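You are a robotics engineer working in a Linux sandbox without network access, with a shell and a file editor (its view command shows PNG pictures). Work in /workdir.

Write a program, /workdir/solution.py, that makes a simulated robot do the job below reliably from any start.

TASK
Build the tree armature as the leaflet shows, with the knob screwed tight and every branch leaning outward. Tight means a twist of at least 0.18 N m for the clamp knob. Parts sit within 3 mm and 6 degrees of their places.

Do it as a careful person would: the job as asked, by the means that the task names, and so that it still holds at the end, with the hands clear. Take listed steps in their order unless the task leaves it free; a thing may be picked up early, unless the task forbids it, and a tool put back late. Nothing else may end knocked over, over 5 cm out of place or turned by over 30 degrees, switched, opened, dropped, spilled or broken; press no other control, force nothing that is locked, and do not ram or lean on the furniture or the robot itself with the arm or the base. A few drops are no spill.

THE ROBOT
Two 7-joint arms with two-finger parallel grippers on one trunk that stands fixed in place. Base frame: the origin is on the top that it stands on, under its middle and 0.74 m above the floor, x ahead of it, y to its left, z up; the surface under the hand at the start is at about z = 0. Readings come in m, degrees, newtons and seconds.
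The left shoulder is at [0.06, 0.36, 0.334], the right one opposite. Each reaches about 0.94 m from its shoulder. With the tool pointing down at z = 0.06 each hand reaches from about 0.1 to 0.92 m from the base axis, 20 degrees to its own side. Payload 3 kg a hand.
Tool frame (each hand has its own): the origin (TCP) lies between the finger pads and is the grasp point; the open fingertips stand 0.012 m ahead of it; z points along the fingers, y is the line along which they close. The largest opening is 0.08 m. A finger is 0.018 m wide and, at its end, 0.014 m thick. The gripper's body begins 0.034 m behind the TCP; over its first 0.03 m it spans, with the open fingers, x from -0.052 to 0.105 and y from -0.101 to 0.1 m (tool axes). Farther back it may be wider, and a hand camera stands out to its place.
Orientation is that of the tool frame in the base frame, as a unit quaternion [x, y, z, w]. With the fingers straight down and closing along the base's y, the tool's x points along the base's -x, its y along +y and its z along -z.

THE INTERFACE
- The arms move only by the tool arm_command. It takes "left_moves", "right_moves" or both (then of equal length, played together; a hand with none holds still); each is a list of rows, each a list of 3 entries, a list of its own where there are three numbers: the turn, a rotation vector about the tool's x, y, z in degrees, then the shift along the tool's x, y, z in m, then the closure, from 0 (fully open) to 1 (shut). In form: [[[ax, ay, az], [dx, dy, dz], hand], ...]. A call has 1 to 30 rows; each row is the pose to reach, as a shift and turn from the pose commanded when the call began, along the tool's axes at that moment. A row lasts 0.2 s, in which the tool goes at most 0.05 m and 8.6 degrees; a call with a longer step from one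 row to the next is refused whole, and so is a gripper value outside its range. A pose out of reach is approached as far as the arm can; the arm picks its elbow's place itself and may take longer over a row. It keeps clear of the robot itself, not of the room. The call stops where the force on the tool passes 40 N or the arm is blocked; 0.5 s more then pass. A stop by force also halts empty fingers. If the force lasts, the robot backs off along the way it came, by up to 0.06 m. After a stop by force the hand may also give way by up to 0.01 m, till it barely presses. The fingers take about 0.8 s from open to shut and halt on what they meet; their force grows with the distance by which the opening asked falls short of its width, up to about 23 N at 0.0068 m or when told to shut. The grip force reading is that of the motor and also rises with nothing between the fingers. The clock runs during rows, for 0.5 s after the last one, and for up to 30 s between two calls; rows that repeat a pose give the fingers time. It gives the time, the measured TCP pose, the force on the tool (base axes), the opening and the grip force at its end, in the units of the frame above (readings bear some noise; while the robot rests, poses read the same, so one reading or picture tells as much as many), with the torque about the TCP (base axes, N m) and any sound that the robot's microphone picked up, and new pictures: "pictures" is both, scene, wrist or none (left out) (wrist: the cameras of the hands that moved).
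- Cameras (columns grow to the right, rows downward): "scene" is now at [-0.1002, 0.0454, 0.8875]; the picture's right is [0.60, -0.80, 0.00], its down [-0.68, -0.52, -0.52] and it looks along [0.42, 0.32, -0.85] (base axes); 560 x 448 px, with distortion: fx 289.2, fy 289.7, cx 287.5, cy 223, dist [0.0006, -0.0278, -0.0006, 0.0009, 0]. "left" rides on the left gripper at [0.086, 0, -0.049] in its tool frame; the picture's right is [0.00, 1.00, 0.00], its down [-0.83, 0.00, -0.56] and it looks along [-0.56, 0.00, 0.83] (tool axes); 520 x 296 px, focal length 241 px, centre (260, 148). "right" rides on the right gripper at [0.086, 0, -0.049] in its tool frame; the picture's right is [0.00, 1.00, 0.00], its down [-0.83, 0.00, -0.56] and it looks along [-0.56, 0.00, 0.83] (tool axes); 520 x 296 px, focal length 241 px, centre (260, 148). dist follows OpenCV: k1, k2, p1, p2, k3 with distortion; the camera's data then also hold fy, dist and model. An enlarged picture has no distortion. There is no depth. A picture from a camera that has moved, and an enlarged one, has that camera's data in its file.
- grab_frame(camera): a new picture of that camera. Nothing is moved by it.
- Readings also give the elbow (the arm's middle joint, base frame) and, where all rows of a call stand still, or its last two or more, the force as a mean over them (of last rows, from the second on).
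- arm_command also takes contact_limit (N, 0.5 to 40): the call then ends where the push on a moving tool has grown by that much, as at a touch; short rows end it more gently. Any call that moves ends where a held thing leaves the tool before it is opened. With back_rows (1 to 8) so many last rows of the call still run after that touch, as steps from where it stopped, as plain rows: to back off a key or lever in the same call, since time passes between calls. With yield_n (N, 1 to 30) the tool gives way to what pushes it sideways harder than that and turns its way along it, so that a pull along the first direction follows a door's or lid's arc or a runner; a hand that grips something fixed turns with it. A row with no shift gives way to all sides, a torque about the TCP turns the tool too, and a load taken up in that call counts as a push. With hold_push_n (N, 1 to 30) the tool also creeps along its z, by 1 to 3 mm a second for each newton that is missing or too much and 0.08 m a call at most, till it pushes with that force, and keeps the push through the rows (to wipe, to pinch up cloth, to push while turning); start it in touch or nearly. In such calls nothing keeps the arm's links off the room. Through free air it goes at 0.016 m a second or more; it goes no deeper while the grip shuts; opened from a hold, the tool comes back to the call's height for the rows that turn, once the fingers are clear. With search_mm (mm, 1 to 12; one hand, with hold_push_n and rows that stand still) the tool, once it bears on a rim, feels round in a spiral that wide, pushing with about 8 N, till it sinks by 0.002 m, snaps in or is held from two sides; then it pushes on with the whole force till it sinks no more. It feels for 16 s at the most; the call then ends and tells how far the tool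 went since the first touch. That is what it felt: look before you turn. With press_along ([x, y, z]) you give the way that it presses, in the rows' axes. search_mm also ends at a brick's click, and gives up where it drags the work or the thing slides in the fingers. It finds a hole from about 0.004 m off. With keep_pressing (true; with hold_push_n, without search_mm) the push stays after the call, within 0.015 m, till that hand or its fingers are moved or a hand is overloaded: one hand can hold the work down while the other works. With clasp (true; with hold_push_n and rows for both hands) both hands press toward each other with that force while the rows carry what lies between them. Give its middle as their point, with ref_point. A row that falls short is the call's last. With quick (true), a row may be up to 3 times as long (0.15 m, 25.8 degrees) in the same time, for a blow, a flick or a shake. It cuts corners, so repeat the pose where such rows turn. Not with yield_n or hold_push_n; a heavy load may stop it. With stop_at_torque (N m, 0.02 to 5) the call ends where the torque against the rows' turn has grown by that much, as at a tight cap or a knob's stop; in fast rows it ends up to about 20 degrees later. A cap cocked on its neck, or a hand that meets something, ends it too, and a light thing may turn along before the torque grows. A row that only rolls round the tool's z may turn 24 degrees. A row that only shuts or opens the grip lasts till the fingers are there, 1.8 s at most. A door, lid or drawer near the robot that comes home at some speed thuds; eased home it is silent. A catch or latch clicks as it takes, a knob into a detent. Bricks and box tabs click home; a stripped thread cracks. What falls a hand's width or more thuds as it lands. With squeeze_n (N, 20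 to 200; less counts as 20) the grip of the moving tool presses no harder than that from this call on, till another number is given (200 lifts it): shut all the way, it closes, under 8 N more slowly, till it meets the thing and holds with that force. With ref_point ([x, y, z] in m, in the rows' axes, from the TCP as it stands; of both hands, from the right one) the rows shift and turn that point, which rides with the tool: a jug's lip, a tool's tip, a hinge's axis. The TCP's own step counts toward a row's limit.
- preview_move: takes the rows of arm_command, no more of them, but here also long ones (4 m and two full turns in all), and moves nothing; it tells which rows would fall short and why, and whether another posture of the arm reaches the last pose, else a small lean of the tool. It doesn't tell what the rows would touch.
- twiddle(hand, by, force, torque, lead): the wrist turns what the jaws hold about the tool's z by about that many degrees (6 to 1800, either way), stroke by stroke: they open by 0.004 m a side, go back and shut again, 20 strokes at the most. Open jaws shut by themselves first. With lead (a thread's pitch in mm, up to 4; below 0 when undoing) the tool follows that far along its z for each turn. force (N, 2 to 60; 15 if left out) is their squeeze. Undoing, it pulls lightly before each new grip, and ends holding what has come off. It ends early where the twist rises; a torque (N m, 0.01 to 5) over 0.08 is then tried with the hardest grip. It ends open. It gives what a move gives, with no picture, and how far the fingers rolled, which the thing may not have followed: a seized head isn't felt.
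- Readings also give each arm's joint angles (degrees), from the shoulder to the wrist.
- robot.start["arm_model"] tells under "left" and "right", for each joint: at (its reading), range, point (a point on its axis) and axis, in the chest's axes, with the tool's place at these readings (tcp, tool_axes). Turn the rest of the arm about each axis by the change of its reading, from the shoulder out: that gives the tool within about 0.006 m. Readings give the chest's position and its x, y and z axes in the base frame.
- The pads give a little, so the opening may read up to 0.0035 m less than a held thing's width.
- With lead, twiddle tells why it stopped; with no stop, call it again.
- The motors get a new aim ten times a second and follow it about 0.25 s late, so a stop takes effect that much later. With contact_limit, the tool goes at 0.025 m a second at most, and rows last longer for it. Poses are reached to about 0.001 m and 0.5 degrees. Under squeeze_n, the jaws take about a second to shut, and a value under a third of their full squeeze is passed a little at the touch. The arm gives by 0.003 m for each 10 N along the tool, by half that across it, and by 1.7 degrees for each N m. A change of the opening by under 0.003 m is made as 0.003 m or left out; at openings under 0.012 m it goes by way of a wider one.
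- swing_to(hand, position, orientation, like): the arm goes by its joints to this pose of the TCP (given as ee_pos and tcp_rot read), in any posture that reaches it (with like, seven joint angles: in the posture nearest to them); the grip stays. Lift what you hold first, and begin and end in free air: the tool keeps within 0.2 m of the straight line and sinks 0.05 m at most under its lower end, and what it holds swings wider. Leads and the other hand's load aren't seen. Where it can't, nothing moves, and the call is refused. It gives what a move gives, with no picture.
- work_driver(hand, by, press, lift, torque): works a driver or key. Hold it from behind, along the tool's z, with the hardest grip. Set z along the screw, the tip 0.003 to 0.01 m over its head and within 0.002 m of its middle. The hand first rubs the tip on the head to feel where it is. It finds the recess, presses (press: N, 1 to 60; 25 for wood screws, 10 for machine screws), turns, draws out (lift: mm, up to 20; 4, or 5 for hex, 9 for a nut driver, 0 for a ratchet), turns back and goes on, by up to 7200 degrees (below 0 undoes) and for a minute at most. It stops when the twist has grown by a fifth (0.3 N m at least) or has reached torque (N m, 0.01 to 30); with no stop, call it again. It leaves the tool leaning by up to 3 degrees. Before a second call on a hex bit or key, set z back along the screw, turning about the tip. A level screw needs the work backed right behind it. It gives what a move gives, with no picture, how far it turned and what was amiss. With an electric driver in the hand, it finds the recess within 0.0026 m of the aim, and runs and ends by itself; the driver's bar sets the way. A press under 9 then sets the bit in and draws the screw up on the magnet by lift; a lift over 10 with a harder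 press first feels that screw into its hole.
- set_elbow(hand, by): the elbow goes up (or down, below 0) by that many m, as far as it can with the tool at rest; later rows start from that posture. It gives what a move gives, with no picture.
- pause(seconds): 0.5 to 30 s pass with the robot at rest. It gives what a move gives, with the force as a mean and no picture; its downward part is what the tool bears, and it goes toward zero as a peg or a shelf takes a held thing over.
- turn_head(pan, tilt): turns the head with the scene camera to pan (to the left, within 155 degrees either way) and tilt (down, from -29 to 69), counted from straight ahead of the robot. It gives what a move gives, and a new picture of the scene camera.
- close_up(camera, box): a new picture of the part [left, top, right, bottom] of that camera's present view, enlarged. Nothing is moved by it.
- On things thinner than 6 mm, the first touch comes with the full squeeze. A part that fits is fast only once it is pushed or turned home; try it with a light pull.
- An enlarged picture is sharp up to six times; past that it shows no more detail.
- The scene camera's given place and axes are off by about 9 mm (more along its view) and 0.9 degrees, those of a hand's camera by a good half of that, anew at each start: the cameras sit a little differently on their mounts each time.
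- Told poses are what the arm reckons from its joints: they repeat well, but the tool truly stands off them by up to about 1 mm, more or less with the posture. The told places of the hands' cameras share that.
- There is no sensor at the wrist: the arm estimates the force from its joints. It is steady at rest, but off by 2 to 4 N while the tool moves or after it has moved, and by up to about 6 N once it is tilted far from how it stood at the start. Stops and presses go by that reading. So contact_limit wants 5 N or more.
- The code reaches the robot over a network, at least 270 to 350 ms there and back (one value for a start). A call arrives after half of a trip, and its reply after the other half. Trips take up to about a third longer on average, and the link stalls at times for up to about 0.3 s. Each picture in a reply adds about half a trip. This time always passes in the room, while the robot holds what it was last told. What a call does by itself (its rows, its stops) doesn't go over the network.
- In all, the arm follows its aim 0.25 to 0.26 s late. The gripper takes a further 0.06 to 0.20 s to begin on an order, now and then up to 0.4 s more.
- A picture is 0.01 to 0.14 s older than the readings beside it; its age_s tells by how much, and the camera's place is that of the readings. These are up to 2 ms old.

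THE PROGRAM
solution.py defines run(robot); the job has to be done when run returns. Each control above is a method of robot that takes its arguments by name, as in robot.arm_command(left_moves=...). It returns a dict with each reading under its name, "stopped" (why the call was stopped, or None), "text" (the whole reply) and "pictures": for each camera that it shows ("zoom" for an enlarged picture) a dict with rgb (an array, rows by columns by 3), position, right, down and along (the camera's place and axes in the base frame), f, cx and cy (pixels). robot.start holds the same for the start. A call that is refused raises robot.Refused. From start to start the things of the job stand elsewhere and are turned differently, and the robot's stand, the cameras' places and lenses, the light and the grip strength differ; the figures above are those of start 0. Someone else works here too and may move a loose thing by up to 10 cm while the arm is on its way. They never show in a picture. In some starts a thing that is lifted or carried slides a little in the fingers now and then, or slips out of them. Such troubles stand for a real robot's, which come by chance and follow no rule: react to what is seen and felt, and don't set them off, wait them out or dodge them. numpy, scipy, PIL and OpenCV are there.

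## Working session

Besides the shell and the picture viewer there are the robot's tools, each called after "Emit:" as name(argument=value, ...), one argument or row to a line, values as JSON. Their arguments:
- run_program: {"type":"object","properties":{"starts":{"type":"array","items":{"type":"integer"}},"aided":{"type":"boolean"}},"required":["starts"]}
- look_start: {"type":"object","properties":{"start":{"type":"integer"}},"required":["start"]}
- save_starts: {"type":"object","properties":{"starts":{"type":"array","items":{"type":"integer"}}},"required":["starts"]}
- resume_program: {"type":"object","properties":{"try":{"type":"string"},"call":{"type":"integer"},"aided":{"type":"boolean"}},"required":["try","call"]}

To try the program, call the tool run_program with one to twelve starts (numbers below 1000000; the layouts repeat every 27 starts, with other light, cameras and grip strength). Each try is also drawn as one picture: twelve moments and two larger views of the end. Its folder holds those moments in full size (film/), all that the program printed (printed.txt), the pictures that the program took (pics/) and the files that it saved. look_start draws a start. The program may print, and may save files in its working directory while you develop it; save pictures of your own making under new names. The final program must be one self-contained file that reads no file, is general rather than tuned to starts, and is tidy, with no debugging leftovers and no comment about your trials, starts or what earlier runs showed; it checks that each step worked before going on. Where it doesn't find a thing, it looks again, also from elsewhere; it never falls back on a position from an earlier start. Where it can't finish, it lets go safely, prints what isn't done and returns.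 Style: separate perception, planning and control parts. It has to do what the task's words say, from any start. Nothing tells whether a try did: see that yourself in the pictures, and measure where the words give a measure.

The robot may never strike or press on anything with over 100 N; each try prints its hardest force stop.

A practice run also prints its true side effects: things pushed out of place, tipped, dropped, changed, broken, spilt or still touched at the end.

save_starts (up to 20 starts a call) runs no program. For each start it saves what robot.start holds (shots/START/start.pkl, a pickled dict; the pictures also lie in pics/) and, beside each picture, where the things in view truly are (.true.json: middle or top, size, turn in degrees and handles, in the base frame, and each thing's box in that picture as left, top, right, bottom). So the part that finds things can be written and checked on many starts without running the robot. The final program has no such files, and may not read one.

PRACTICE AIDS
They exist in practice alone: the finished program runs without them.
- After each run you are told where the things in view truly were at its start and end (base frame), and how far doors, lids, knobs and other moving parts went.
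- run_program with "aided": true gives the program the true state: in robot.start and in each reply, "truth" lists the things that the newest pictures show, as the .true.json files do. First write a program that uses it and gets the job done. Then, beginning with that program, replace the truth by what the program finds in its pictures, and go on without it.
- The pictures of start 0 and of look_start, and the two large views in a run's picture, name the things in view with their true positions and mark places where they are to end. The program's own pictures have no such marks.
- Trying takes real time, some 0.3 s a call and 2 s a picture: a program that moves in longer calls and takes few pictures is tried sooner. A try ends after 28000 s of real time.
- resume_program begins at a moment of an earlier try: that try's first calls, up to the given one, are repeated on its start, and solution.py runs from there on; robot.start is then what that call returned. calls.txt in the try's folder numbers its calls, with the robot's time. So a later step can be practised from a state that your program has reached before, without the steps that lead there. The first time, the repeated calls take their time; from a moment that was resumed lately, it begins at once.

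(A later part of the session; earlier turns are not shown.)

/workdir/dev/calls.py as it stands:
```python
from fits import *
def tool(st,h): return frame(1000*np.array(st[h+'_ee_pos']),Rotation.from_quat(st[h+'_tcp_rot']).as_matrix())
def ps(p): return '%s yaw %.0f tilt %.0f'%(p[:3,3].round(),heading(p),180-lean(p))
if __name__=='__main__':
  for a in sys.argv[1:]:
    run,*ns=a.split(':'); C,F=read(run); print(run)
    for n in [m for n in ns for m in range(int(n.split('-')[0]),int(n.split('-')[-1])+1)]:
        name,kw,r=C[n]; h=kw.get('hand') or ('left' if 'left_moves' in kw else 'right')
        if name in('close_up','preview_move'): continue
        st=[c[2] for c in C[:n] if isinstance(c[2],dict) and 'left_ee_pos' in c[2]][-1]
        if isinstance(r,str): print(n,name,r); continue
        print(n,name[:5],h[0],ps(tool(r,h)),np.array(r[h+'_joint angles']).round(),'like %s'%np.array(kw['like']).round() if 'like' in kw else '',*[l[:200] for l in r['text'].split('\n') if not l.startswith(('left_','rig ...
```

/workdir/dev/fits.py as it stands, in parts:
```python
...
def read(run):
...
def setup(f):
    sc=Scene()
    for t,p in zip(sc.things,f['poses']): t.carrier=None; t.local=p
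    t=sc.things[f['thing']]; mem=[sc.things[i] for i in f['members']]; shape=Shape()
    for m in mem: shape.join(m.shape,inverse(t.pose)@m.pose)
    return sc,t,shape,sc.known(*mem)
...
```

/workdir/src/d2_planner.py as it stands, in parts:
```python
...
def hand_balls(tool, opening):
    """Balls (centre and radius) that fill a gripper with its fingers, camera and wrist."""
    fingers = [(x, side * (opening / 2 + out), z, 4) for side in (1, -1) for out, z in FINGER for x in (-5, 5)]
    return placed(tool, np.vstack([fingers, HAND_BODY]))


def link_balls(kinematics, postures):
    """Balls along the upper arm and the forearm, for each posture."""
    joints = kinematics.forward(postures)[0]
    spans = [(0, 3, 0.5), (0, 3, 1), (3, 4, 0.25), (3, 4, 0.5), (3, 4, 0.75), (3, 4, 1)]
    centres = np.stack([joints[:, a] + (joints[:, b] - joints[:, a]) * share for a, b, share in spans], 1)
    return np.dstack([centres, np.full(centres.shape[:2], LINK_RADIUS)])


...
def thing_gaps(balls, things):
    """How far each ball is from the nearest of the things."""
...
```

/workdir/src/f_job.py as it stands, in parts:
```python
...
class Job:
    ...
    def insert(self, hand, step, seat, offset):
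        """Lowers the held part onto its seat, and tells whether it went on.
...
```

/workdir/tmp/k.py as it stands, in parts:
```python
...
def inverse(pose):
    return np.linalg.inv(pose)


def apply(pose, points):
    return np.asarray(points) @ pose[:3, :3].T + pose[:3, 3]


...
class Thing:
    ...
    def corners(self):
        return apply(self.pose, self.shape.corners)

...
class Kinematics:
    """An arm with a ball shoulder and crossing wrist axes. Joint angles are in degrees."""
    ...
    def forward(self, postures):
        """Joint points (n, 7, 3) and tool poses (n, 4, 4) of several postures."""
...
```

```bash
cd /workdir/dev; cat > /tmp/w.py <<'E'
import sys; sys.path.insert(0,'/workdir/dev')
from calls import *
for run,n in (('021_start84',394),('021_start88',353),('021_start93',374),('021_start85',380),('021_start85',487),('021_start85',489)):
    C,F=read(run); K=Kinematics(C[0][2],'left'); r=C[n][2]; q=np.array(r['left_joint angles']); J,T=K.forward(q)
    hb=hand_balls(tool(r,'left'),10); lb=link_balls(K,q[None])[0]
    f=[f for f in F if 0<=f['n']<n][-1]; sc,*_=setup(f)
    print(run,n,'hand max x %.0f link max x %.0f'%((hb[:,0]+hb[:,3]).max(),(lb[:,0]+lb[:,3]).max()),'joints 4-6',J[0,4:].round().tolist(),'leaflet back',sc.leaflet.corners[:,0].max().round(),'gap leaflet',thing_gaps(hb,[sc.leaflet]).min().round(),thing_gaps(lb,[sc.leaflet]).min().round())
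    print('   in tool',apply(inverse(tool(r,'left')),J[0,3:]).round().tolist())
E
python /tmp/w.py; grep -l "leant" /workdir/runs/0{18,19,20,21}*/trace.txt; python - <<'E'
from fits import *
for run in sorted(glob.glob('/workdir/runs/0[12][0189]_*')):
    if int(os.path.basename(run)[:3])<18: continue
    C,F=read(os.path.basename(run)); out=[]
    for i,c in enumerate(C):
        if isinstance(c[2],dict):
            for l in c[2].get('text','').split('\n'):
                if 'leant' in l: out.append((i,l[:70]))
    if out: print(os.path.basename(run),out[:6])
E
```

```text
021_start84 394 hand max x 729 link max x 700 joints 4-6 [[625.0, 560.0, 526.0], [625.0, 560.0, 526.0], [597.0, 609.0, 399.0]] leaflet back 705.0 gap leaflet inf inf
   in tool [[341.0, -225.0, 19.0], [77.0, -42.0, -207.0], [77.0, -42.0, -207.0], [-0.0, 0.0, -100.0]]
021_start88 353 hand max x 733 link max x 696 joints 4-6 [[621.0, 573.0, 526.0], [621.0, 573.0, 526.0], [611.0, 624.0, 398.0]] leaflet back 724.0 gap leaflet inf inf
   in tool [[241.0, -365.0, -28.0], [53.0, -70.0, -207.0], [53.0, -70.0, -207.0], [0.0, 0.0, -99.0]]
021_start93 374 hand max x 713 link max x 699 joints 4-6 [[624.0, 696.0, 519.0], [624.0, 696.0, 519.0], [581.0, 736.0, 394.0]] leaflet back 713.0 gap leaflet inf inf
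   in tool [[303.0, -213.0, 66.0], [75.0, -46.0, -207.0], [75.0, -46.0, -207.0], [-0.0, 0.0, -100.0]]
021_start85 380 hand max x 727 link max x 702 joints 4-6 [[627.0, 620.0, 510.0], [627.0, 620.0, 510.0], [595.0, 666.0, 383.0]] leaflet back 713.0 gap leaflet inf inf
   in tool [[333.0, -226.0, 27.0], [76.0, -44.0, -207.0], [76.0, -44.0, -207.0], [-0.0, -0.0, -100.0]]
021_start85 487 hand max x 616 link max x 617 joints 4-6 [[542.0, 296.0, 310.0], [542.0, 296.0, 310.0], [466.0, 243.0, 207.0]] leaflet back 713.0 gap leaflet 2.0 37.0
   in tool [[-438.0, 22.0, -31.0], [-87.0, 9.0, -207.0], [-87.0, 9.0, -207.0], [0.0, -0.0, -100.0]]
021_start85 489 hand max x 634 link max x 635 joints 4-6 [[560.0, 302.0, 314.0], [560.0, 302.0, 314.0], [484.0, 248.0, 211.0]] leaflet back 713.0 gap leaflet -13.0 23.0
   in tool [[-432.0, 16.0, -18.0], [-88.0, 8.0, -207.0], [-88.0, 8.0, -207.0], [0.0, -1.0, -100.0]]
021_start81 [(895, 'the left forearm leant on something, up to 9 N')]
021_start84 [(394, 'the left wrist leant on something, up to 115 N'), (396, 'the left wrist leant on something, up to 12 N')]
021_start85 [(380, 'the left wrist leant on something, up to 47 N'), (381, 'the left wrist leant on something, up to 17 N'), (487, 'the left wrist leant on something, up to 13 N'), (489, 'the left wrist leant on something, up to 13 N')]
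021_start88 [(353, 'the left wrist leant on something, up to 50 N'), (354, 'the left wrist leant on something, up to 16 N'), (355, 'the left wrist leant on something, up to 13 N')]
021_start93 [(374, 'the left wrist leant on something, up to 48 N')]
021_start94 [(512, 'the left forearm leant on something, up to 41 N')]
```

View /workdir/runs/021_start85/film.png

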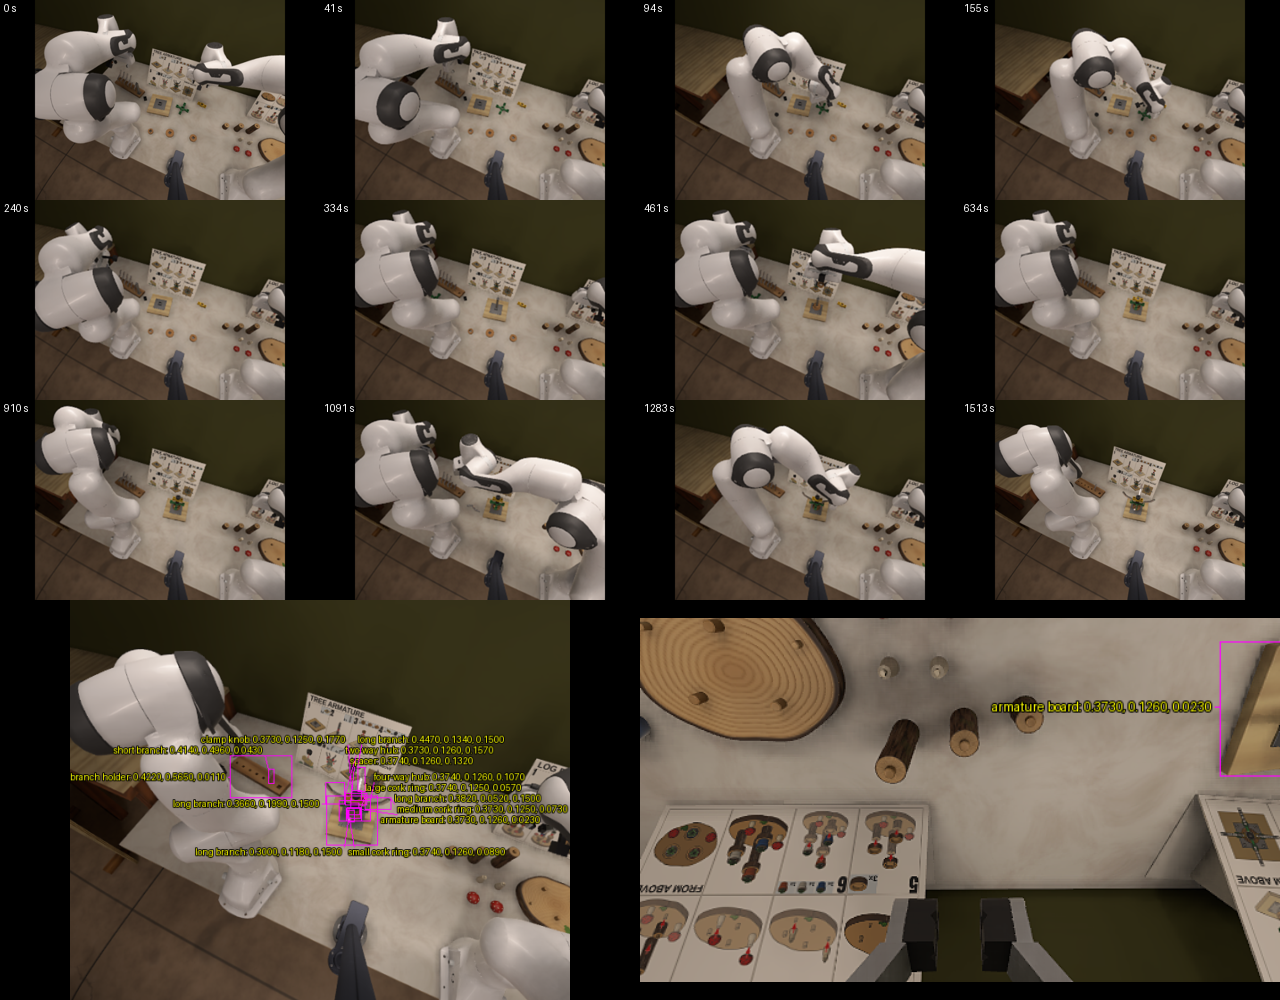

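```bash
cd /workdir/dev; sed -i "s/^for run,n in .*/for run,n in (('021_start81',895),('021_start94',512)):/" /tmp/w.py; python /tmp/w.py; python calls.py 021_start81:893-897 021_start94:508-514; cd ../runs; echo; awk '$1>=478 && $1<=600' 021_start94/trace.txt | grep -v "glide err\|FIND" | cut -c1-200 | head -50
```

```text
021_start81 895 hand max x 648 link max x 608 joints 4-6 [[533.0, 728.0, 237.0], [533.0, 728.0, 237.0], [541.0, 761.0, 102.0]] leaflet back 697.0 gap leaflet 5.0 11.0
   in tool [[436.0, -188.0, -272.0], [82.0, -31.0, -207.0], [82.0, -31.0, -207.0], [-0.0, -0.0, -100.0]]
021_start94 512 hand max x 569 link max x 505 joints 4-6 [[430.0, 454.0, 248.0], [430.0, 454.0, 248.0], [489.0, 466.0, 123.0]] leaflet back 722.0 gap leaflet 32.0 127.0
   in tool [[324.0, -120.0, -504.0], [85.0, -26.0, -207.0], [85.0, -26.0, -207.0], [0.0, 0.0, -100.0]]
021_start81
894 arm_c l [488. 753.  97.] yaw -171 tilt 32 [-36.  40.  -2.  94. -14.  75. -22.] 
895 arm_c l [488. 753.  17.] yaw -171 tilt 32 [-36.  49.  -3.  92. -14.  69. -21.]  the left forearm leant on something, up to 9 N
896 arm_c l [488. 753.  18.] yaw -171 tilt 32 [-36.  49.  -3.  92. -14.  69. -21.] 
897 arm_c l [488. 753. 318.] yaw -171 tilt 32 [-34.  25.  -4.  85. -14.  99. -28.] 
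021_start94
508 arm_c l [462. 468.  97.] yaw 164 tilt 15 [-11.  11.  -2. 144. -11.  39. -20.] 
509 arm_c l [462. 468.  97.] yaw 164 tilt 15 [-11.  11.  -2. 144. -11.  39. -20.] 
511 arm_c l [462. 468.  98.] yaw 164 tilt 15 [-11.  10.  -2. 144. -11.  39. -20.] 
512 arm_c l [466. 472.  26.] yaw 165 tilt 15 [-11.  22.  -3. 142. -13.  29. -17.]  the left forearm leant on something, up to 41 N hardest press of base, trunk or arm so far: 39 N stopped in row 17 (left hand): the arm was blocked (forearm on something outside); the commanded pose is now the measured one
513 arm_c l [465. 472. 106.] yaw 165 tilt 15 [-11.   9.  -2. 144. -11.  40. -20.]  hardest press of base, trunk or arm so far: 39 N
514 arm_c l [465. 473. 318.] yaw 165 tilt 15 [-10. -14.  -2. 134.  -8.  73. -24.]  hardest press of base, trunk or arm so far: 39 N

478 1044s   fit  holder 0.95/302 [ 0.1 -0.2  0.2 -0.   0.   0.2] at [405.8 528.8   0.2] 
479 1044s   fit  short branch 0.90/84 [-0.1  0.2  0.3  0.2  0.   0.7] at [396.1 497.2   5.4] 
481 1050s   feel err [-0.1 -0.3  0.   0.1  0.2 -0.1] at [411.2 496.5  62.2] F [-0.1 -1.7  1.4] w 18.5 
481 1050s REACH short branch left tilt 3 yaw 180 cost 2.1 [-17.7  10.1  -3.4 157.6  -3.   15.3 -18.4]
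482 1052s   grip at [410.9 496.5  62.4] F [-0.9 -1.6  1.6] w 9.6 34.7
484 1055s INJECTED DROP ('short branch', 'side') [410.3 488.7 121.2]
487 1060s TROUBLE order the short branch has slipped out of the left hand
504 1086s RECOVER short branch 3 [434.2 473.6  17.8] lean 53 ['0.86/304 [434. 474.  18.]', '0.86/304 [434. 473.  18.]', '0.85/303 [436. 473.  17.]', '0.85/303 [436. 473.  17.]'] 15s
510 1114s   fit  short branch 0.90/143 [-0.3  0.1  0.   0.3  0.1  0.7] at [398.2 482.   28.9] 
510 1114s   verified short branch True [436.  473.5  17.7] lean 88
512 1126s   feel err [-0.   5.3 -8.7 -0.2 -0.5 -0.7] at [465.5 472.5  26.1] F [-1.7 -2.3  0.6] w 21.1 stopped in row 17 (left hand): the arm was blocked (forearm 
512 1126s TROUBLE reach the fingers did not get round the short branch
528 1152s RECOVER short branch 3 [434.3 473.9  17.4] lean 53 ['0.88/304 [436. 474.  17.]', '0.88/304 [437. 474.  17.]', '0.88/304 [436. 473.  17.]', '0.87/304 [436. 473.  17.]'] 20s
534 1186s   fit  short branch 0.94/111 [-0.5  0.7  0.3  0.6  0.3  0.3] at [471.2 464.9   4.7] 
534 1186s   verified short branch True [433.9 473.5  17.6] lean 54
536 1199s   feel err [ 11.8  -0.3 -45.3   0.    0.    0.1] at [441.5 473.3  86.9] F [ 1.2 -2.3  3. ] w 21.1 stopped in row 9 (left hand): the force on the tool changed 
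536 1199s TROUBLE reach the fingers did not get round the short branch
552 1223s RECOVER short branch 3 [436.9 473.1  19.1] lean 91 ['0.86/302 [437. 473.  19.]', '0.86/301 [437. 473.  19.]', '0.86/304 [435. 474.  20.]', '0.86/303 [437. 473.  19.]'] 32s
558 1262s   fit  short branch 0.93/143 [-0.7  0.  -0.4  0.1  0.   0.3] at [399.  481.6  33.8] 
558 1262s   verified short branch True [436.3 473.4  20.7] lean 91
564 1281s   fit  short branch 0.96/115 [-0.1  0.3  0.   0.5 -0.2  0.7] at [399.6 481.7  32.9] 
564 1281s   verified short branch True [436.9 473.4  20. ] lean 91
566 1295s   feel err [-0.1  0.1  0.3  0.2 -0.1  0.1] at [462.5 468.   19.5] F [-1.6 -2.1  4. ] w 21.1 
566 1295s REACH short branch left tilt 30 yaw 165 cost 1.3 [-11.2  28.4   0.  131.2 -16.4  49.2 -11.9]
567 1297s   grip at [462.5 468.   19.5] F [-1.5 -2.1  4. ] w 8.6 33.9
573 1313s   feel err [ 1.5 -0.3 -4.   0.   0.1  0.2] at [415.4  18.   19.5] F [-1.9 -1.4  3.7] w 8.6 stopped in row 18 (left hand): the force on the tool changed
575 1316s Traceback (most recent call last):
```

```bash
cd /workdir/runs; sed -n '/INJECTED/,$p' 021_start81/trace.txt | grep -v "glide err\|FIND" | cut -c1-200 | head -60
```

```text
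302 720s INJECTED DROP ('long branch', 'side') [408.6 760.  145.5]
305 724s TROUBLE order the long branch has slipped out of the left hand
314 738s   swing [ -58.6   -2.8    7.3  127.7  -10.5   42.5 -143. ] [-45.7, -2.6, -5.4, 127.4, -11.2, 43.0, -142.6]
322 750s RECOVER long branch 3 [444.9 749.9  16.5] lean 86 ['0.80/435 [445. 750.  17.]', '0.79/435 [445. 750.  17.]', '0.79/435 [445. 750.  17.]', '0.79/435 [445. 750.  17.]'] 16s
328 778s   fit  long branch 0.88/157 [ 0.1  0.1 -0.2  0.5 -0.5  0.5] at [387.  744.3  29.4] 
328 778s   verified long branch True [444.6 751.1  18.6] lean 83
330 790s   feel err [ 0.   0.1  0.4 -0.1  0.1 -0.1] at [466.2 752.6  18.2] F [1.9 1.5 1.9] w 21.0 
330 790s REACH long branch left tilt 15 yaw 180 cost 1.6 [-33.2  38.4  -8.9 112.8  -6.5  40.7 -35.3]
331 792s TROUBLE grasp the grip missed the long branch
340 807s   swing [ -58.6   -2.8    7.3  127.7  -10.5   42.5 -143. ] [-45.6, -2.8, -5.4, 127.5, -11.7, 42.9, -142.0]
348 819s RECOVER long branch 3 False ['0.79/435 [445. 750.  17.]', '0.78/435 [445. 750.  17.]', '0.78/435 [445. 750.  17.]', '0.78/435 [445. 750.  17.]'] 19s
350 843s   swing [-132.1   -1.5   79.7  121.3   19.1   59.6   83. ] [-101.7, -0.4, 49.6, 121.4, 17.7, 59.2, 84.0]
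353 845s RECOVER long branch 4 [445.  749.7  17.2] lean 85 ['0.79/576 [445. 750.  17.]', '0.78/576 [445. 750.  17.]', '0.78/576 [445. 750.  17.]', '0.77/576 [445. 750.  17.]'] 21s
355 873s   elbow [-96.4   3.4  44.8 117.1  13.6  65.4  68.2]
360 881s   fit  long branch 0.89/157 [ 0.5  1.   0.2  1.  -0.2  0.8] at [388.1 742.7  26.1] 
360 881s   verified long branch True [445.6 750.9  16. ] lean 82
362 895s   feel err [-0.   0.2 -0.1 -0.2 -0.1 -0.2] at [467.4 753.1  16.3] F [0.8 0.3 1.2] w 21.0 
362 895s REACH long branch left tilt 15 yaw -179 cost 1.0 [-33.3  38.9  -8.7 112.3  -6.1  41.  -33.9]
363 897s TROUBLE grasp the grip missed the long branch
372 911s   swing [ -58.6   -2.8    7.3  127.7  -10.5   42.5 -143. ] [-45.0, -2.8, -6.1, 127.7, -11.7, 42.5, -142.4]
380 923s RECOVER long branch 3 False ['0.81/435 [444. 750.  18.]', '0.81/435 [444. 750.  18.]', '0.81/435 [444. 751.  18.]', '0.81/435 [444. 750.  18.]'] 19s
382 948s   swing [-132.1   -1.5   79.7  121.3   19.1   59.6   83. ] [-104.4, -0.4, 52.3, 121.5, 17.9, 59.2, 83.9]
385 950s RECOVER long branch 4 False ['0.79/576 [444. 750.  18.]', '0.78/576 [444. 751.  18.]', '0.78/576 [444. 750.  18.]', '0.78/576 [444. 750.  18.]'] 19s
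387 973s   elbow [-98.8   3.2  47.3 117.5  13.5  65.   68.2]
391 980s RECOVER long branch 5 [444.3 750.4  18.2] lean 86 ['0.81/576 [444. 750.  18.]', '0.81/576 [444. 751.  18.]', '0.79/576 [444. 750.  18.]', '0.78/576 [444. 751.  18.]'] 24s
397 1014s   fit  long branch 0.82/157 [-0.1  0.2  0.2  0.3  0.2  0.7] at [387.5 743.3  28.7] 
397 1014s   verified long branch True [444.6 751.2  16.3] lean 84
399 1028s   feel err [ 0.4  0.3  0.1 -0.3  0.1  0.1] at [465.8 753.3  15.7] F [ 2.3 -0.2  1.2] w 20.8 
399 1028s REACH long branch left tilt 15 yaw -179 cost 1.1 [-36.4  38.6  -5.8 112.6  -9.5  40.8 -32.5]
400 1030s TROUBLE grasp the grip missed the long branch
409 1044s   swing [ -58.6   -2.8    7.3  127.7  -10.5   42.5 -143. ] [-45.3, -2.7, -5.9, 127.4, -11.1, 43.0, -142.5]
417 1056s RECOVER long branch 3 False ['0.79/435 [445. 750.  19.]', '0.78/435 [444. 751.  18.]', '0.78/435 [445. 750.  19.]', '0.78/435 [445. 750.  18.]'] 21s
419 1081s   swing [-132.1   -1.5   79.7  121.3   19.1   59.6   83. ] [-97.8, -0.5, 45.7, 121.5, 17.9, 59.1, 83.6]
422 1084s RECOVER long branch 4 False ['0.77/576 [445. 750.  18.]', '0.76/576 [445. 750.  18.]', '0.76/576 [445. 750.  18.]', '0.76/576 [445. 750.  18.]'] 23s
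424 1111s   elbow [-92.8   3.3  41.1 117.   13.5  65.6  67.7]
428 1118s RECOVER long branch 5 False ['0.82/576 [444. 751.  18.]', '0.77/576 [445. 750.  18.]', '0.77/576 [445. 750.  18.]', '0.76/576 [445. 750.  18.]'] 26s
433 1150s RECOVER long branch 6 False ['0.77/574 [445. 750.  18.]', '0.76/576 [445. 750.  18.]', '0.76/588 [444. 750.  18.]', '0.76/576 [445. 750.  17.]'] 29s
452 1205s RECOVER long branch 9 False ['0.78/574 [445. 750.  18.]', '0.77/574 [445. 750.  18.]', '0.77/588 [445. 750.  18.]', '0.76/576 [445. 750.  18.]'] 34s
471 1261s RECOVER long branch 12 False ['0.80/564 [444. 751.  18.]', '0.77/574 [445. 750.  18.]', '0.77/574 [445. 750.  18.]', '0.76/576 [445. 750.  18.]'] 53s
486 1315s RECOVER long branch 15 False ['0.80/564 [445. 750.  18.]', '0.77/574 [445. 750.  18.]', '0.77/574 [445. 750.  18.]', '0.77/574 [445. 750.  18.]'] 34s
505 1378s RECOVER long branch 18 False ['0.81/96 [362. 719.  -8.]', '0.80/564 [445. 750.  18.]', '0.77/574 [445. 750.  18.]', '0.77/574 [445. 750.  18.]'] 44s
515 1421s RECOVER long branch 20 [444.6 750.4  18.2] lean 84 ['0.81/96 [362. 719.  -8.]', '0.80/564 [445. 750.  18.]', '0.77/574 [445. 750.  18.]', '0.77/574 [445. 750.  18.]'] 42s
525 1465s   fit  long branch 0.91/157 [ 0.8  1.2 -0.   0.9 -0.5  0.4] at [387.9 742.5  26.3] 
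525 1465s   verified long branch True [445.3 751.3  16. ] lean 82
527 1479s   feel err [-0.   0.4 -0.2  0.1 -0.1 -0.2] at [467.1 753.9  16.4] F [1.5 0.7 1.3] w 21.0 
527 1479s REACH long branch left tilt 15 yaw -178 cost 1.0 [-32.9  39.   -9.3 112.1  -5.2  41.2 -34.2]
528 1480s TROUBLE grasp the grip missed the long branch
537 1496s   swing [ -58.6   -2.8    7.3  127.7  -10.5   42.5 -143. ] [-46.5, -2.8, -4.7, 127.7, -11.3, 42.6, -142.6]
545 1508s RECOVER long branch 3 False ['0.78/435 [444. 750.  17.]', '0.77/435 [444. 750.  18.]', '0.77/435 [444. 750.  17.]', '0.77/435 [444. 750.  17.]'] 21s
547 1534s   swing [-132.1   -1.5   79.7  121.3   19.1   59.6   83. ] [-92.4, -0.5, 40.4, 121.6, 17.6, 59.1, 83.9]
550 1537s RECOVER long branch 4 False ['0.77/576 [444. 750.  17.]', '0.77/576 [444. 750.  18.]', '0.77/576 [444. 750.  17.]', '0.77/576 [444. 751.  17.]'] 21s
552 1562s   elbow [-87.7   3.1  36.2 116.9  13.4  65.8  67. ]
556 1569s RECOVER long branch 5 False ['0.79/564 [444. 751.  17.]', '0.78/564 [444. 751.  17.]', '0.78/576 [444. 750.  17.]', '0.78/564 [444. 751.  17.]'] 27s
561 1601s RECOVER long branch 6 False ['0.78/576 [444. 751.  17.]', '0.78/562 [444. 751.  17.]', '0.78/576 [444. 751.  17.]', '0.77/562 [444. 750.  17.]'] 28s
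580 1654s RECOVER long branch 9 False ['0.79/564 [444. 750.  17.]', '0.78/576 [444. 751.  17.]', '0.78/562 [444. 751.  17.]', '0.78/576 [444. 751.  17.]'] 31s
599 1710s RECOVER long branch 12 False ['0.79/564 [444. 750.  17.]', '0.78/576 [444. 751.  17.]', '0.78/562 [444. 751.  17.]', '0.78/576 [444. 751.  17.]'] 35s
614 1764s RECOVER long branch 15 False ['0.79/564 [444. 751.  17.]', '0.78/576 [444. 751.  17.]', '0.78/562 [444. 751.  17.]', '0.78/576 [444. 751.  17.]'] 38s
633 1827s RECOVER long branch 18 False ['0.90/312 [359. 713.  -4.]', '0.82/242 [360. 723.   0.]', '0.78/564 [444. 750.  17.]', '0.78/576 [444. 751.  17.]'] 41s
643 1870s RECOVER long branch 20 [411.3 748.5  27.5] lean 76 ['0.90/312 [359. 713.  -4.]', '0.84/281 [358. 721.  11.]', '0.82/242 [360. 723.   0.]', '0.78/564 [444. 750.  17.]'] 43s
653 1913s   fit  long branch 0.52/124 [-3.  -0.1  0.3 -1.2  1.2 -0.6] at [469.4 757.6  30.8] FAILED
```

```bash
cd /workdir; ls; wc -l src/*; cat src/a_geometry* src/b_models*
```

```text
dev
pics
runs
shots
solution.py
src
start0
tmp
   85 src/a_geometry.py
  336 src/b_models.py
  176 src/c2_scene.py
  457 src/c_perception.py
   89 src/d1_kinematics.py
  354 src/d2_planner.py
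  158 src/e_control.py
  342 src/f_job.py
 1997 total
"""Builds the tree armature: post, rings, hubs, spacer, knob and branches.

Lengths are in mm and poses are 4 x 4 matrices in the base frame. The file has
six parts: geometry, models, perception, planning, control and the job itself.
"""
import functools
import itertools

import cv2
import numpy as np
from scipy.spatial.transform import Rotation

X, Y, Z = np.eye(3)


# ------------------------------------------------------------------ geometry

def first(pair):
    return pair[0]


def frame(position=(0, 0, 0), rotation=np.eye(3)):
    pose = np.zeros(np.shape(position)[:-1] + (4, 4)) + np.eye(4)
    pose[..., :3, :3], pose[..., :3, 3] = rotation, position
    return pose


def shift(x=0.0, y=0.0, z=0.0):
    return frame((x, y, z))


def turn(axis, degrees):
    return frame(rotation=spin(axis, np.radians(degrees)))


def spin(axis, angle):
    """Rotation matrices about one axis, for one angle or an array of them (radians)."""
    cross = np.cross(np.eye(3), axis)
    angle = np.asarray(angle)[..., None, None]
    return np.eye(3) + np.sin(angle) * cross + (1 - np.cos(angle)) * (cross @ cross)


def inverse(pose):
    return np.linalg.inv(pose)


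def apply(pose, points):
    return np.asarray(points) @ pose[:3, :3].T + pose[:3, 3]


def unit(vectors):
    return vectors / np.maximum(np.linalg.norm(vectors, axis=-1, keepdims=True), 1e-9)


def nudge(step):
    """The pose change for a shift (mm) and a rotation vector (degrees), or for several such rows."""
    return frame(step[..., :3], Rotation.from_rotvec(step[..., 3:], degrees=True).as_matrix())


def difference(start, goal):
    """Shift and rotation vector that lead from one pose to another, in the first one's axes."""
    change = inverse(start) @ goal
    return np.r_[change[:3, 3], Rotation.from_matrix(change[:3, :3]).as_rotvec(degrees=True)]


def distance(a, b):
    return np.linalg.norm(a[:3, 3] - b[:3, 3])


def raised(pose, height):
    return shift(z=height) @ pose


def heading(pose):
    return np.degrees(np.arctan2(pose[1, 0], pose[0, 0]))


def lean(pose):
    return np.degrees(np.arccos(np.clip(pose[2, 2], -1, 1)))


def pointing_down(x, y, z, yaw):
    """A tool pose with the fingers down and the camera towards the given direction."""
    return shift(x, y, z) @ turn(Z, yaw) @ turn(X, 180)


# -------------------------------------------------------------------- models

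def rectangle(length, width):
    return np.array([(1, 1), (-1, 1), (-1, -1), (1, -1)]) * (length / 2, width / 2)


def circle(diameter, count=36):
    angles = np.arange(count) * 2 * np.pi / count
    return np.c_[np.cos(angles), np.sin(angles)] * diameter / 2


def level(outline, z):
    return np.c_[outline, np.full(len(outline), z)]


class Shape:
    """Convex solids, and sample points along the edges that a camera can see.

    A row of `samples` holds a point, the edge's direction, the normals of the two faces
    that meet there and the point at which its visibility is tested. A smooth edge lies
    on a round wall and shows only where it is the outline. Each counts up to a range.
    """

    def __init__(self, spacing=2.5):
        self.spacing, self.range = spacing, np.inf
        self.samples, self.smooth, self.ranges = np.zeros((0, 5, 3)), np.zeros(0, bool), np.zeros(0)
        self.planes, self.first_planes, self.solids = np.zeros((0, 4)), [], []
        self.corners, self.middle, self.radius = np.zeros((0, 3)), np.zeros(3), 0.0

    def edge(self, a, b, one, other, smooth=False, offset=0):
        count = max(1, round(np.linalg.norm(b - a) / self.spacing) - 1)
        points = np.linspace(a, b, count + 2)[1:-1]
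        rows = np.stack(np.broadcast_arrays(points, unit(b - a), one, other, points + offset), 1)
        self.samples = np.concatenate([self.samples, rows])
        self.smooth, self.ranges = np.r_[self.smooth, [smooth] * count], np.r_[self.ranges, [self.range] * count]

    def prism(self, outline, low, high, place=np.eye(4), edges=('foot', 'wall', 'top'), solid=True):
        foot, top = apply(place, level(outline, low)), apply(place, level(outline, high))
        up = place[:3, 2]
        walls = unit(np.cross(np.roll(foot, -1, 0) - foot, up))
        for i in range(len(outline)):
            if 'foot' in edges:
                self.edge(foot[i - 1], foot[i], walls[i - 1], -up)
            if 'top' in edges:
                self.edge(top[i - 1], top[i], walls[i - 1], up)
            if 'wall' in edges:
                self.edge(foot[i], top[i], walls[i - 1], walls[i], smooth=len(outline) > 8)
        if solid:
            self.solid(foot, top)
        return self

    def solid(self, foot, top):
        up = unit(top[0] - foot[0])
        normals = np.vstack([unit(np.cross(np.roll(foot, -1, 0) - foot, up)), up, -up])
        self.first_planes.append(len(self.planes))
        self.planes = np.vstack([self.planes, np.c_[normals, (normals * np.vstack([foot, top[0], foot[0]])).sum(1)]])
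        self.solids.append(np.vstack([foot, top]))
        self.corners = np.vstack(self.solids)
        self.middle = (self.corners.min(0) + self.corners.max(0)) / 2
        self.radius = np.linalg.norm(self.corners - self.middle, axis=1).max()

    def join(self, other, place):
        samples = other.samples @ place[:3, :3].T
        samples[:, ::4] += place[:3, 3]
        self.samples = np.concatenate([self.samples, samples])
        self.smooth, self.ranges = np.r_[self.smooth, other.smooth], np.r_[self.ranges, other.ranges]
        for corners in other.solids:
            self.solid(*np.split(apply(place, corners), 2))

    def hole(self, mouth, z, bore=None, depth=0.0, up=Z):
        """The rim of a hole in the face at height z and, below it, the end of its chamfer."""
        rim = level(mouth, z)
        for i in range(len(rim)):
            self.edge(rim[i - 1], rim[i], up, up)
            if bore is not None:
                inner = level(bore, z - depth * up[2])
                self.edge(inner[i - 1], inner[i], up, up, offset=depth * up)
        return self

    def socket(self, outer, mouth, bore, low, high, at=(0, 0)):
        self.prism(rectangle(outer, outer) + at, low, high)
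        return self.hole(rectangle(mouth, mouth) + at, high, rectangle(bore, bore) + at, (mouth - bore) / 2)

    def gap(self, points):
        """About how far points lie outside the nearest solid."""
        heights = points @ self.planes[:, :3].T - self.planes[:, 3]
        return np.maximum.reduceat(heights, self.first_planes, axis=1).min(1)

    def hides(self, points, eye):
        """Which points are hidden from the eye by one of the solids."""
        inside = self.planes[:, 3] - 0.15 - points @ self.planes[:, :3].T
        slope = unit(eye - points) @ self.planes[:, :3].T
        reach = inside / np.where(np.abs(slope) < 1e-9, 1e-9, slope)
        enter = np.maximum.reduceat(np.where(slope < 0, reach, -np.inf), self.first_planes, axis=1)
        leave = np.minimum.reduceat(np.where(slope < 0, np.inf, reach), self.first_planes, axis=1)
        ahead = enter < np.linalg.norm(eye - points, axis=1)[:, None]
        return ((enter < leave) & (leave > 0.3) & ahead).any(1)

    def shown_to(self, eye):
        """Which of the edge samples an eye can see."""
        points, _, one, other, probes = np.moveaxis(self.samples, 1, 0)
        facing = [((eye - points) * normal).sum(1) > 0 for normal in (one, other)]
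        shown = np.where(self.smooth, facing[0] != facing[1], facing[0] | facing[1])
        shown &= np.linalg.norm(eye - points, axis=1) < self.ranges
        shown[shown] = ~self.hides(probes[shown], eye)
        return shown


class Kind:
    """A sort of thing: its shape, how it is spotted from above and how it is gripped.

    `inside` and `outside` are points that do and don't show its colour. It looks the same
    after a turn by `symmetry` degrees. `rests` are the turns in which it lies after a fall.
    """

    def __init__(self, shape, colour=None, inside=(), outside=(), symmetry=360, grips=(), rests=(np.eye(4),)):
        self.shape, self.colour, self.symmetry, self.grips = shape, colour, symmetry, grips
        self.inside, self.outside = np.array(inside, float), np.array(outside, float)
        self.rests = [raised(rest, -apply(rest, shape.corners)[:, 2].min(initial=0)) for rest in rests]

    def resting(self, pose):
        """The pose of resting on the table that is nearest to a pose."""
        rests = [rest @ turn(Z, angle) for rest in self.rests for angle in range(0, 360, self.symmetry or 360)]
        rest = max(rests, key=lambda rest: rest[2, :3] @ pose[2, :3])
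        rest = turn(Z, heading(pose @ inverse(rest))) @ rest
        return shift(*(apply(pose, self.shape.middle) - apply(rest, self.shape.middle))[:2]) @ rest

    def settled(self, pose, tolerance=4):
        """The pose made exact if it is about one of resting on the table, else None."""
        rest, corners = self.resting(pose), self.shape.corners
        return rest if np.abs(apply(pose, corners) - apply(rest, corners)).max() < tolerance else None


class Grip:
    """A tool pose in a thing's frame, the thing's width there, the jaws' opening round it
    and a price for choosing it."""

    def __init__(self, pose, width, cost=0.0, opening=None):
        self.pose, self.width, self.cost = pose, width, cost
        self.opening = opening or min(2 * width, width + 18, 80)

    def variant(self, tilt, narrow):
        """The grip leaning about its closing line, with the fingertips no deeper than before."""
        lift = 12 * np.cos(np.radians(tilt)) + 9 * abs(np.sin(np.radians(tilt))) - 12
        cost = self.cost + (tilt / 22) ** 2 + (tilt < 0) + 2 * narrow
        return Grip(self.pose @ shift(z=-lift) @ turn(Y, tilt), self.width, cost, narrow and self.width + 7)


def grips_round(z, width, step, first=0, cost=0.0):
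    return [Grip(pointing_down(0, 0, z, yaw), width, cost) for yaw in range(first, 360, step)]


def side_grips(place, width, cost=0.0):
    """Grips for a square rod that has fallen over, from each of its sides."""
    return [Grip(place @ turn(Z, side) @ frame((0, 14 + extra - width / 2, 0), np.c_[-Z, X, -Y]),
                 width, 3.5 + cost + extra, width + 13) for side in range(0, 360, 90) for extra in (0, 2)]


def square_ring(side):
    corners = rectangle(side, side)
    return np.vstack([corners, (corners + np.roll(corners, 1, 0)) / 2])


def make_board():
    shape = Shape(7).prism(rectangle(169.4, 169.4), 0, 20).prism(rectangle(90, 90), 20, 24, edges=('top',))
    shape.spacing = 2.5
    shape.socket(25.6, 19.6, 16.3, 24, 45)
    inside = np.vstack([square_ring(110), square_ring(155)])
    outside = np.vstack([square_ring(70), square_ring(205)])
    return Kind(shape, 'wood', level(inside, 20), level(outside, 20), 90, grips_round(44, 25.6, 90))


def make_post():
    square = rectangle(15.7, 15.7)
    shape = Shape().prism(square, 0, 20.2).prism(rectangle(28, 28), 20.2, 24.2)
    shape.prism(circle(8, 12), 141.2, 152.8, edges=('wall', 'top'))
    shape.prism(square, 24.2, 141.2, edges=('top',))
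    shape.spacing = 5
    shape.prism(square, 24.2, 141.2, edges=('wall',), solid=False)
    grips = grips_round(125, 16, 90)
    for z, cost in ((105, 0), (125, 1), (65, 2)):
        grips += side_grips(shift(z=z), 16, cost)
    return Kind(shape, 'grey', np.outer(range(5, 140, 10), Z), symmetry=90, grips=grips, rests=[turn(Y, 93)])


def make_ring(diameter):
    shape = Shape().prism(circle(diameter), 1, 15, edges=('foot', 'wall')).hole(circle(diameter - 2), 16)
    shape.spacing = 1.5
    shape.hole(rectangle(19.2, 19.2), 16, rectangle(16.6, 16.6), 1.3)
    inside, outside = circle(diameter - 7, 16), np.vstack([circle(diameter + 10, 16), circle(4, 6)])
    return Kind(shape, 'brown', level(inside, 16), level(outside, 16), 90, grips_round(17, diameter, 30))


def make_hub(colour, count, radius, grips):
    shape = Shape().socket(26, 19.2, 16.6, 0, 20)
    inside = [square_ring(22)]
    for at in circle(2 * radius, count):
        shape.socket(18, 12.5, 10, 0, 20, at)
        arm = rectangle(radius - 22, 10) + (radius / 2 + 2, 0)
        shape.prism(arm, 0, 13.5, turn(Z, np.degrees(np.arctan2(at[1], at[0]))), ('top',) if count > 2 else ())
        inside += [square_ring(14) + at, [at * 0.55]]
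    inside = np.vstack(inside)
    around = np.vstack([circle(size, 24) for size in (44, 64, 84, 2 * radius + 36)])
    outside = around[np.abs(shape.gap(level(around, 10)) - 12) < 6]
    return Kind(shape, colour, level(inside, 18), level(outside, 18), 360 // count, grips)


def make_spacer():
    shape = Shape().socket(24, 19.2, 16.6, 0, 30)
    shape.hole(rectangle(19.2, 19.2), 0, rectangle(16.6, 16.6), 1.3, -Z)
    inside = np.vstack([square_ring(18), square_ring(8)])
    grips = grips_round(24, 24, 90) + side_grips(shift(z=20), 24)
    return Kind(shape, 'dark', level(inside, 26), level(circle(46, 16), 26), 90, grips, [np.eye(4), turn(Y, 90)])


def make_knob():
    shape = Shape().prism(circle(22.5, 24), 0, 8, edges=('foot', 'wall')).prism(circle(30), 8, 20)
    shape.hole(circle(8, 16), 20)
    inside = np.vstack([circle(23, 12), circle(10, 4)])
    return Kind(shape, 'dark', level(inside, 16), level(circle(44, 16), 16), 0, grips_round(19, 30, 30))


def make_branch(pieces, holds):
    """A square rod that bends towards +x; a piece is its length and its angle from upright.

    Standing, it is gripped from above at a hold (x, z and the camera's side); lying, from the side that is up.
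    """
    shape, start, inside = Shape(), np.zeros(3), []
    grips = [Grip(pointing_down(x, 0, z, yaw), 9, 0 if yaw else 2) for x, z, yaw in holds]
    for i, (length, angle) in enumerate(pieces):
        place = frame(start) @ turn(Y, angle)
        shape.spacing = 1.3
        shape.prism(rectangle(9, 9), 0, length, place, ('foot',) * (i == 0) + ('top',) * (i == len(pieces) - 1))
        shape.spacing = 3
        shape.prism(rectangle(9, 9), 0, length, place, ('wall',), solid=False)
        start = apply(place, length * Z)
        inside += [apply(place, share * length * Z) for share in (0.1, 0.3, 0.5, 0.7, 0.9)]
        grips += side_grips(place @ shift(z=length - 17), 9, 0 if i else 2)
    shape.spacing, shape.range = 1, 170
    shape.prism(rectangle(9, 9), 0, 1, edges=('foot',), solid=False)
    return Kind(shape, 'grey', inside, grips=grips, rests=[turn(X, 90), turn(X, -90)])


def make_holder():
    shape = Shape(7).prism(rectangle(280, 73), 0, 22)
    along = np.arange(-130, 131, 20)
    inside = [(u, v) for u in along for v in (-28, 28)]
    outside = [(u, v) for u in along for v in (-50, 50)] + [(u, v) for u in (-152, 152) for v in range(-25, 26, 10)]
    return Kind(shape, 'brown', level(inside, 22), level(outside, 22), 180)


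def make_leaflet():
    """A sheet on a stand, facing -y. It is spotted by the boards that are printed on it."""
    sheet = shift(y=-96.5) @ turn(X, 63)
    shape = Shape(5)
    side = np.array([(-96.5, 0), (96.5, 0), (96.5, 200), (40, 268)])
    shape.prism(side, -210, 210, frame(rotation=np.c_[Y, Z, X]), edges=())
    shape.prism(rectangle(420, 297) + (0, 148.5), -1, 0, sheet, ('top',), solid=False)
    for patch in ([(112, 29), (188, 29), (188, 106), (112, 106)], [(5, 44), (59, 20), (97, 52), (48, 73)],
                  [(-198, 191), (-143, 169), (-102, 200), (-158, 222)]):
        shape.prism(np.array(patch), -1, 0, sheet, ('top',), solid=False)
    inside = {40: (-160, -70, -28, 25, 78, 122, 178), 92: (122, 135, 165, 178), 174: (-75, -22, 22, 78, 124, 172)}
    outside = {40: (-105, -3, 103, 198), 92: (-180, -120, -95, -5, 10, 95, 198), 174: (-195, -102, 0, 103, 195)}
    inside, outside = (apply(sheet, [(u, v, 0) for v in rows for u in rows[v]]) for rows in (inside, outside))
    return Kind(shape, 'wood', inside, outside)


def make_fingers(opening):
    """The two fingers in the tool's frame, a little oversize."""
    shape = Shape()
    for side in (1, -1):
        for width, thick, out, low, high in ((20, 16, 7.5, -13, 13), (24, 20, 16, -36, -10)):
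            shape.prism(rectangle(width, thick) + (0, side * (opening / 2 + out)), low, high, edges=())
    return shape


BOARD, HOLDER, LEAFLET, POST = make_board(), make_holder(), make_leaflet(), make_post()
RINGS = [make_ring(diameter) for diameter in (58, 48, 38)]
FOUR_WAY_HUB = make_hub('green', 4, 43, grips_round(18, 36.5, 90, 45))
TWO_WAY_HUB = make_hub('yellow', 2, 26, grips_round(18, 26, 180) + grips_round(18, 70, 180, 90, cost=2))
SPACER, KNOB = make_spacer(), make_knob()
LONG_BRANCH = make_branch([(43, 0), (45.5, 58), (39, 29)], holds=[(12, 50, 0), (49, 86, 180)])
SHORT_BRANCH = make_branch([(43, 0), (40.4, 40)], holds=[(10, 55, 0), (12, 57.5, 180)])


class Thing:
    """One thing. It rides with its carrier, if it has one. Its pose is None while unknown.

    `missed_at` are the poses in which it was missed since it was last gripped, `likely` those
    in which it may end if it slips, and `views` the pictures in which it was found again.
    """

    def __init__(self, name, kind, carrier=None, local=None):
        self.name, self.kind, self.shape = name, kind, kind.shape
        self.carrier, self.local = carrier, local
        self.missed_at, self.likely, self.views = [], [], []

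    @property
    def pose(self):
        if self.carrier is None:
            return self.local
        return None if self.carrier.pose is None else self.carrier.pose @ self.local

    @pose.setter
    def pose(self, pose):
        self.local = pose if self.carrier is None else inverse(self.carrier.pose) @ pose

    @property
    def middle(self):
        return apply(self.pose, self.shape.middle)

    @property
    def corners(self):
        return apply(self.pose, self.shape.corners)

    @property
    def root(self):
        """The thing on the table that this one stands on, or itself."""
        return self.carrier.root if isinstance(self.carrier, Thing) else self

    def rides_on(self, other):
        return self is other or (isinstance(self.carrier, Thing) and self.carrier.rides_on(other))

    def hand_to(self, carrier):
        pose, self.carrier = self.pose, carrier
        self.pose = pose

    def lose(self):
        if self.pose is not None:
            self.missed_at.append(self.pose)
            self.carrier = self.local = None

    def gap(self, points):
        return self.shape.gap(apply(inverse(self.pose), points))
```

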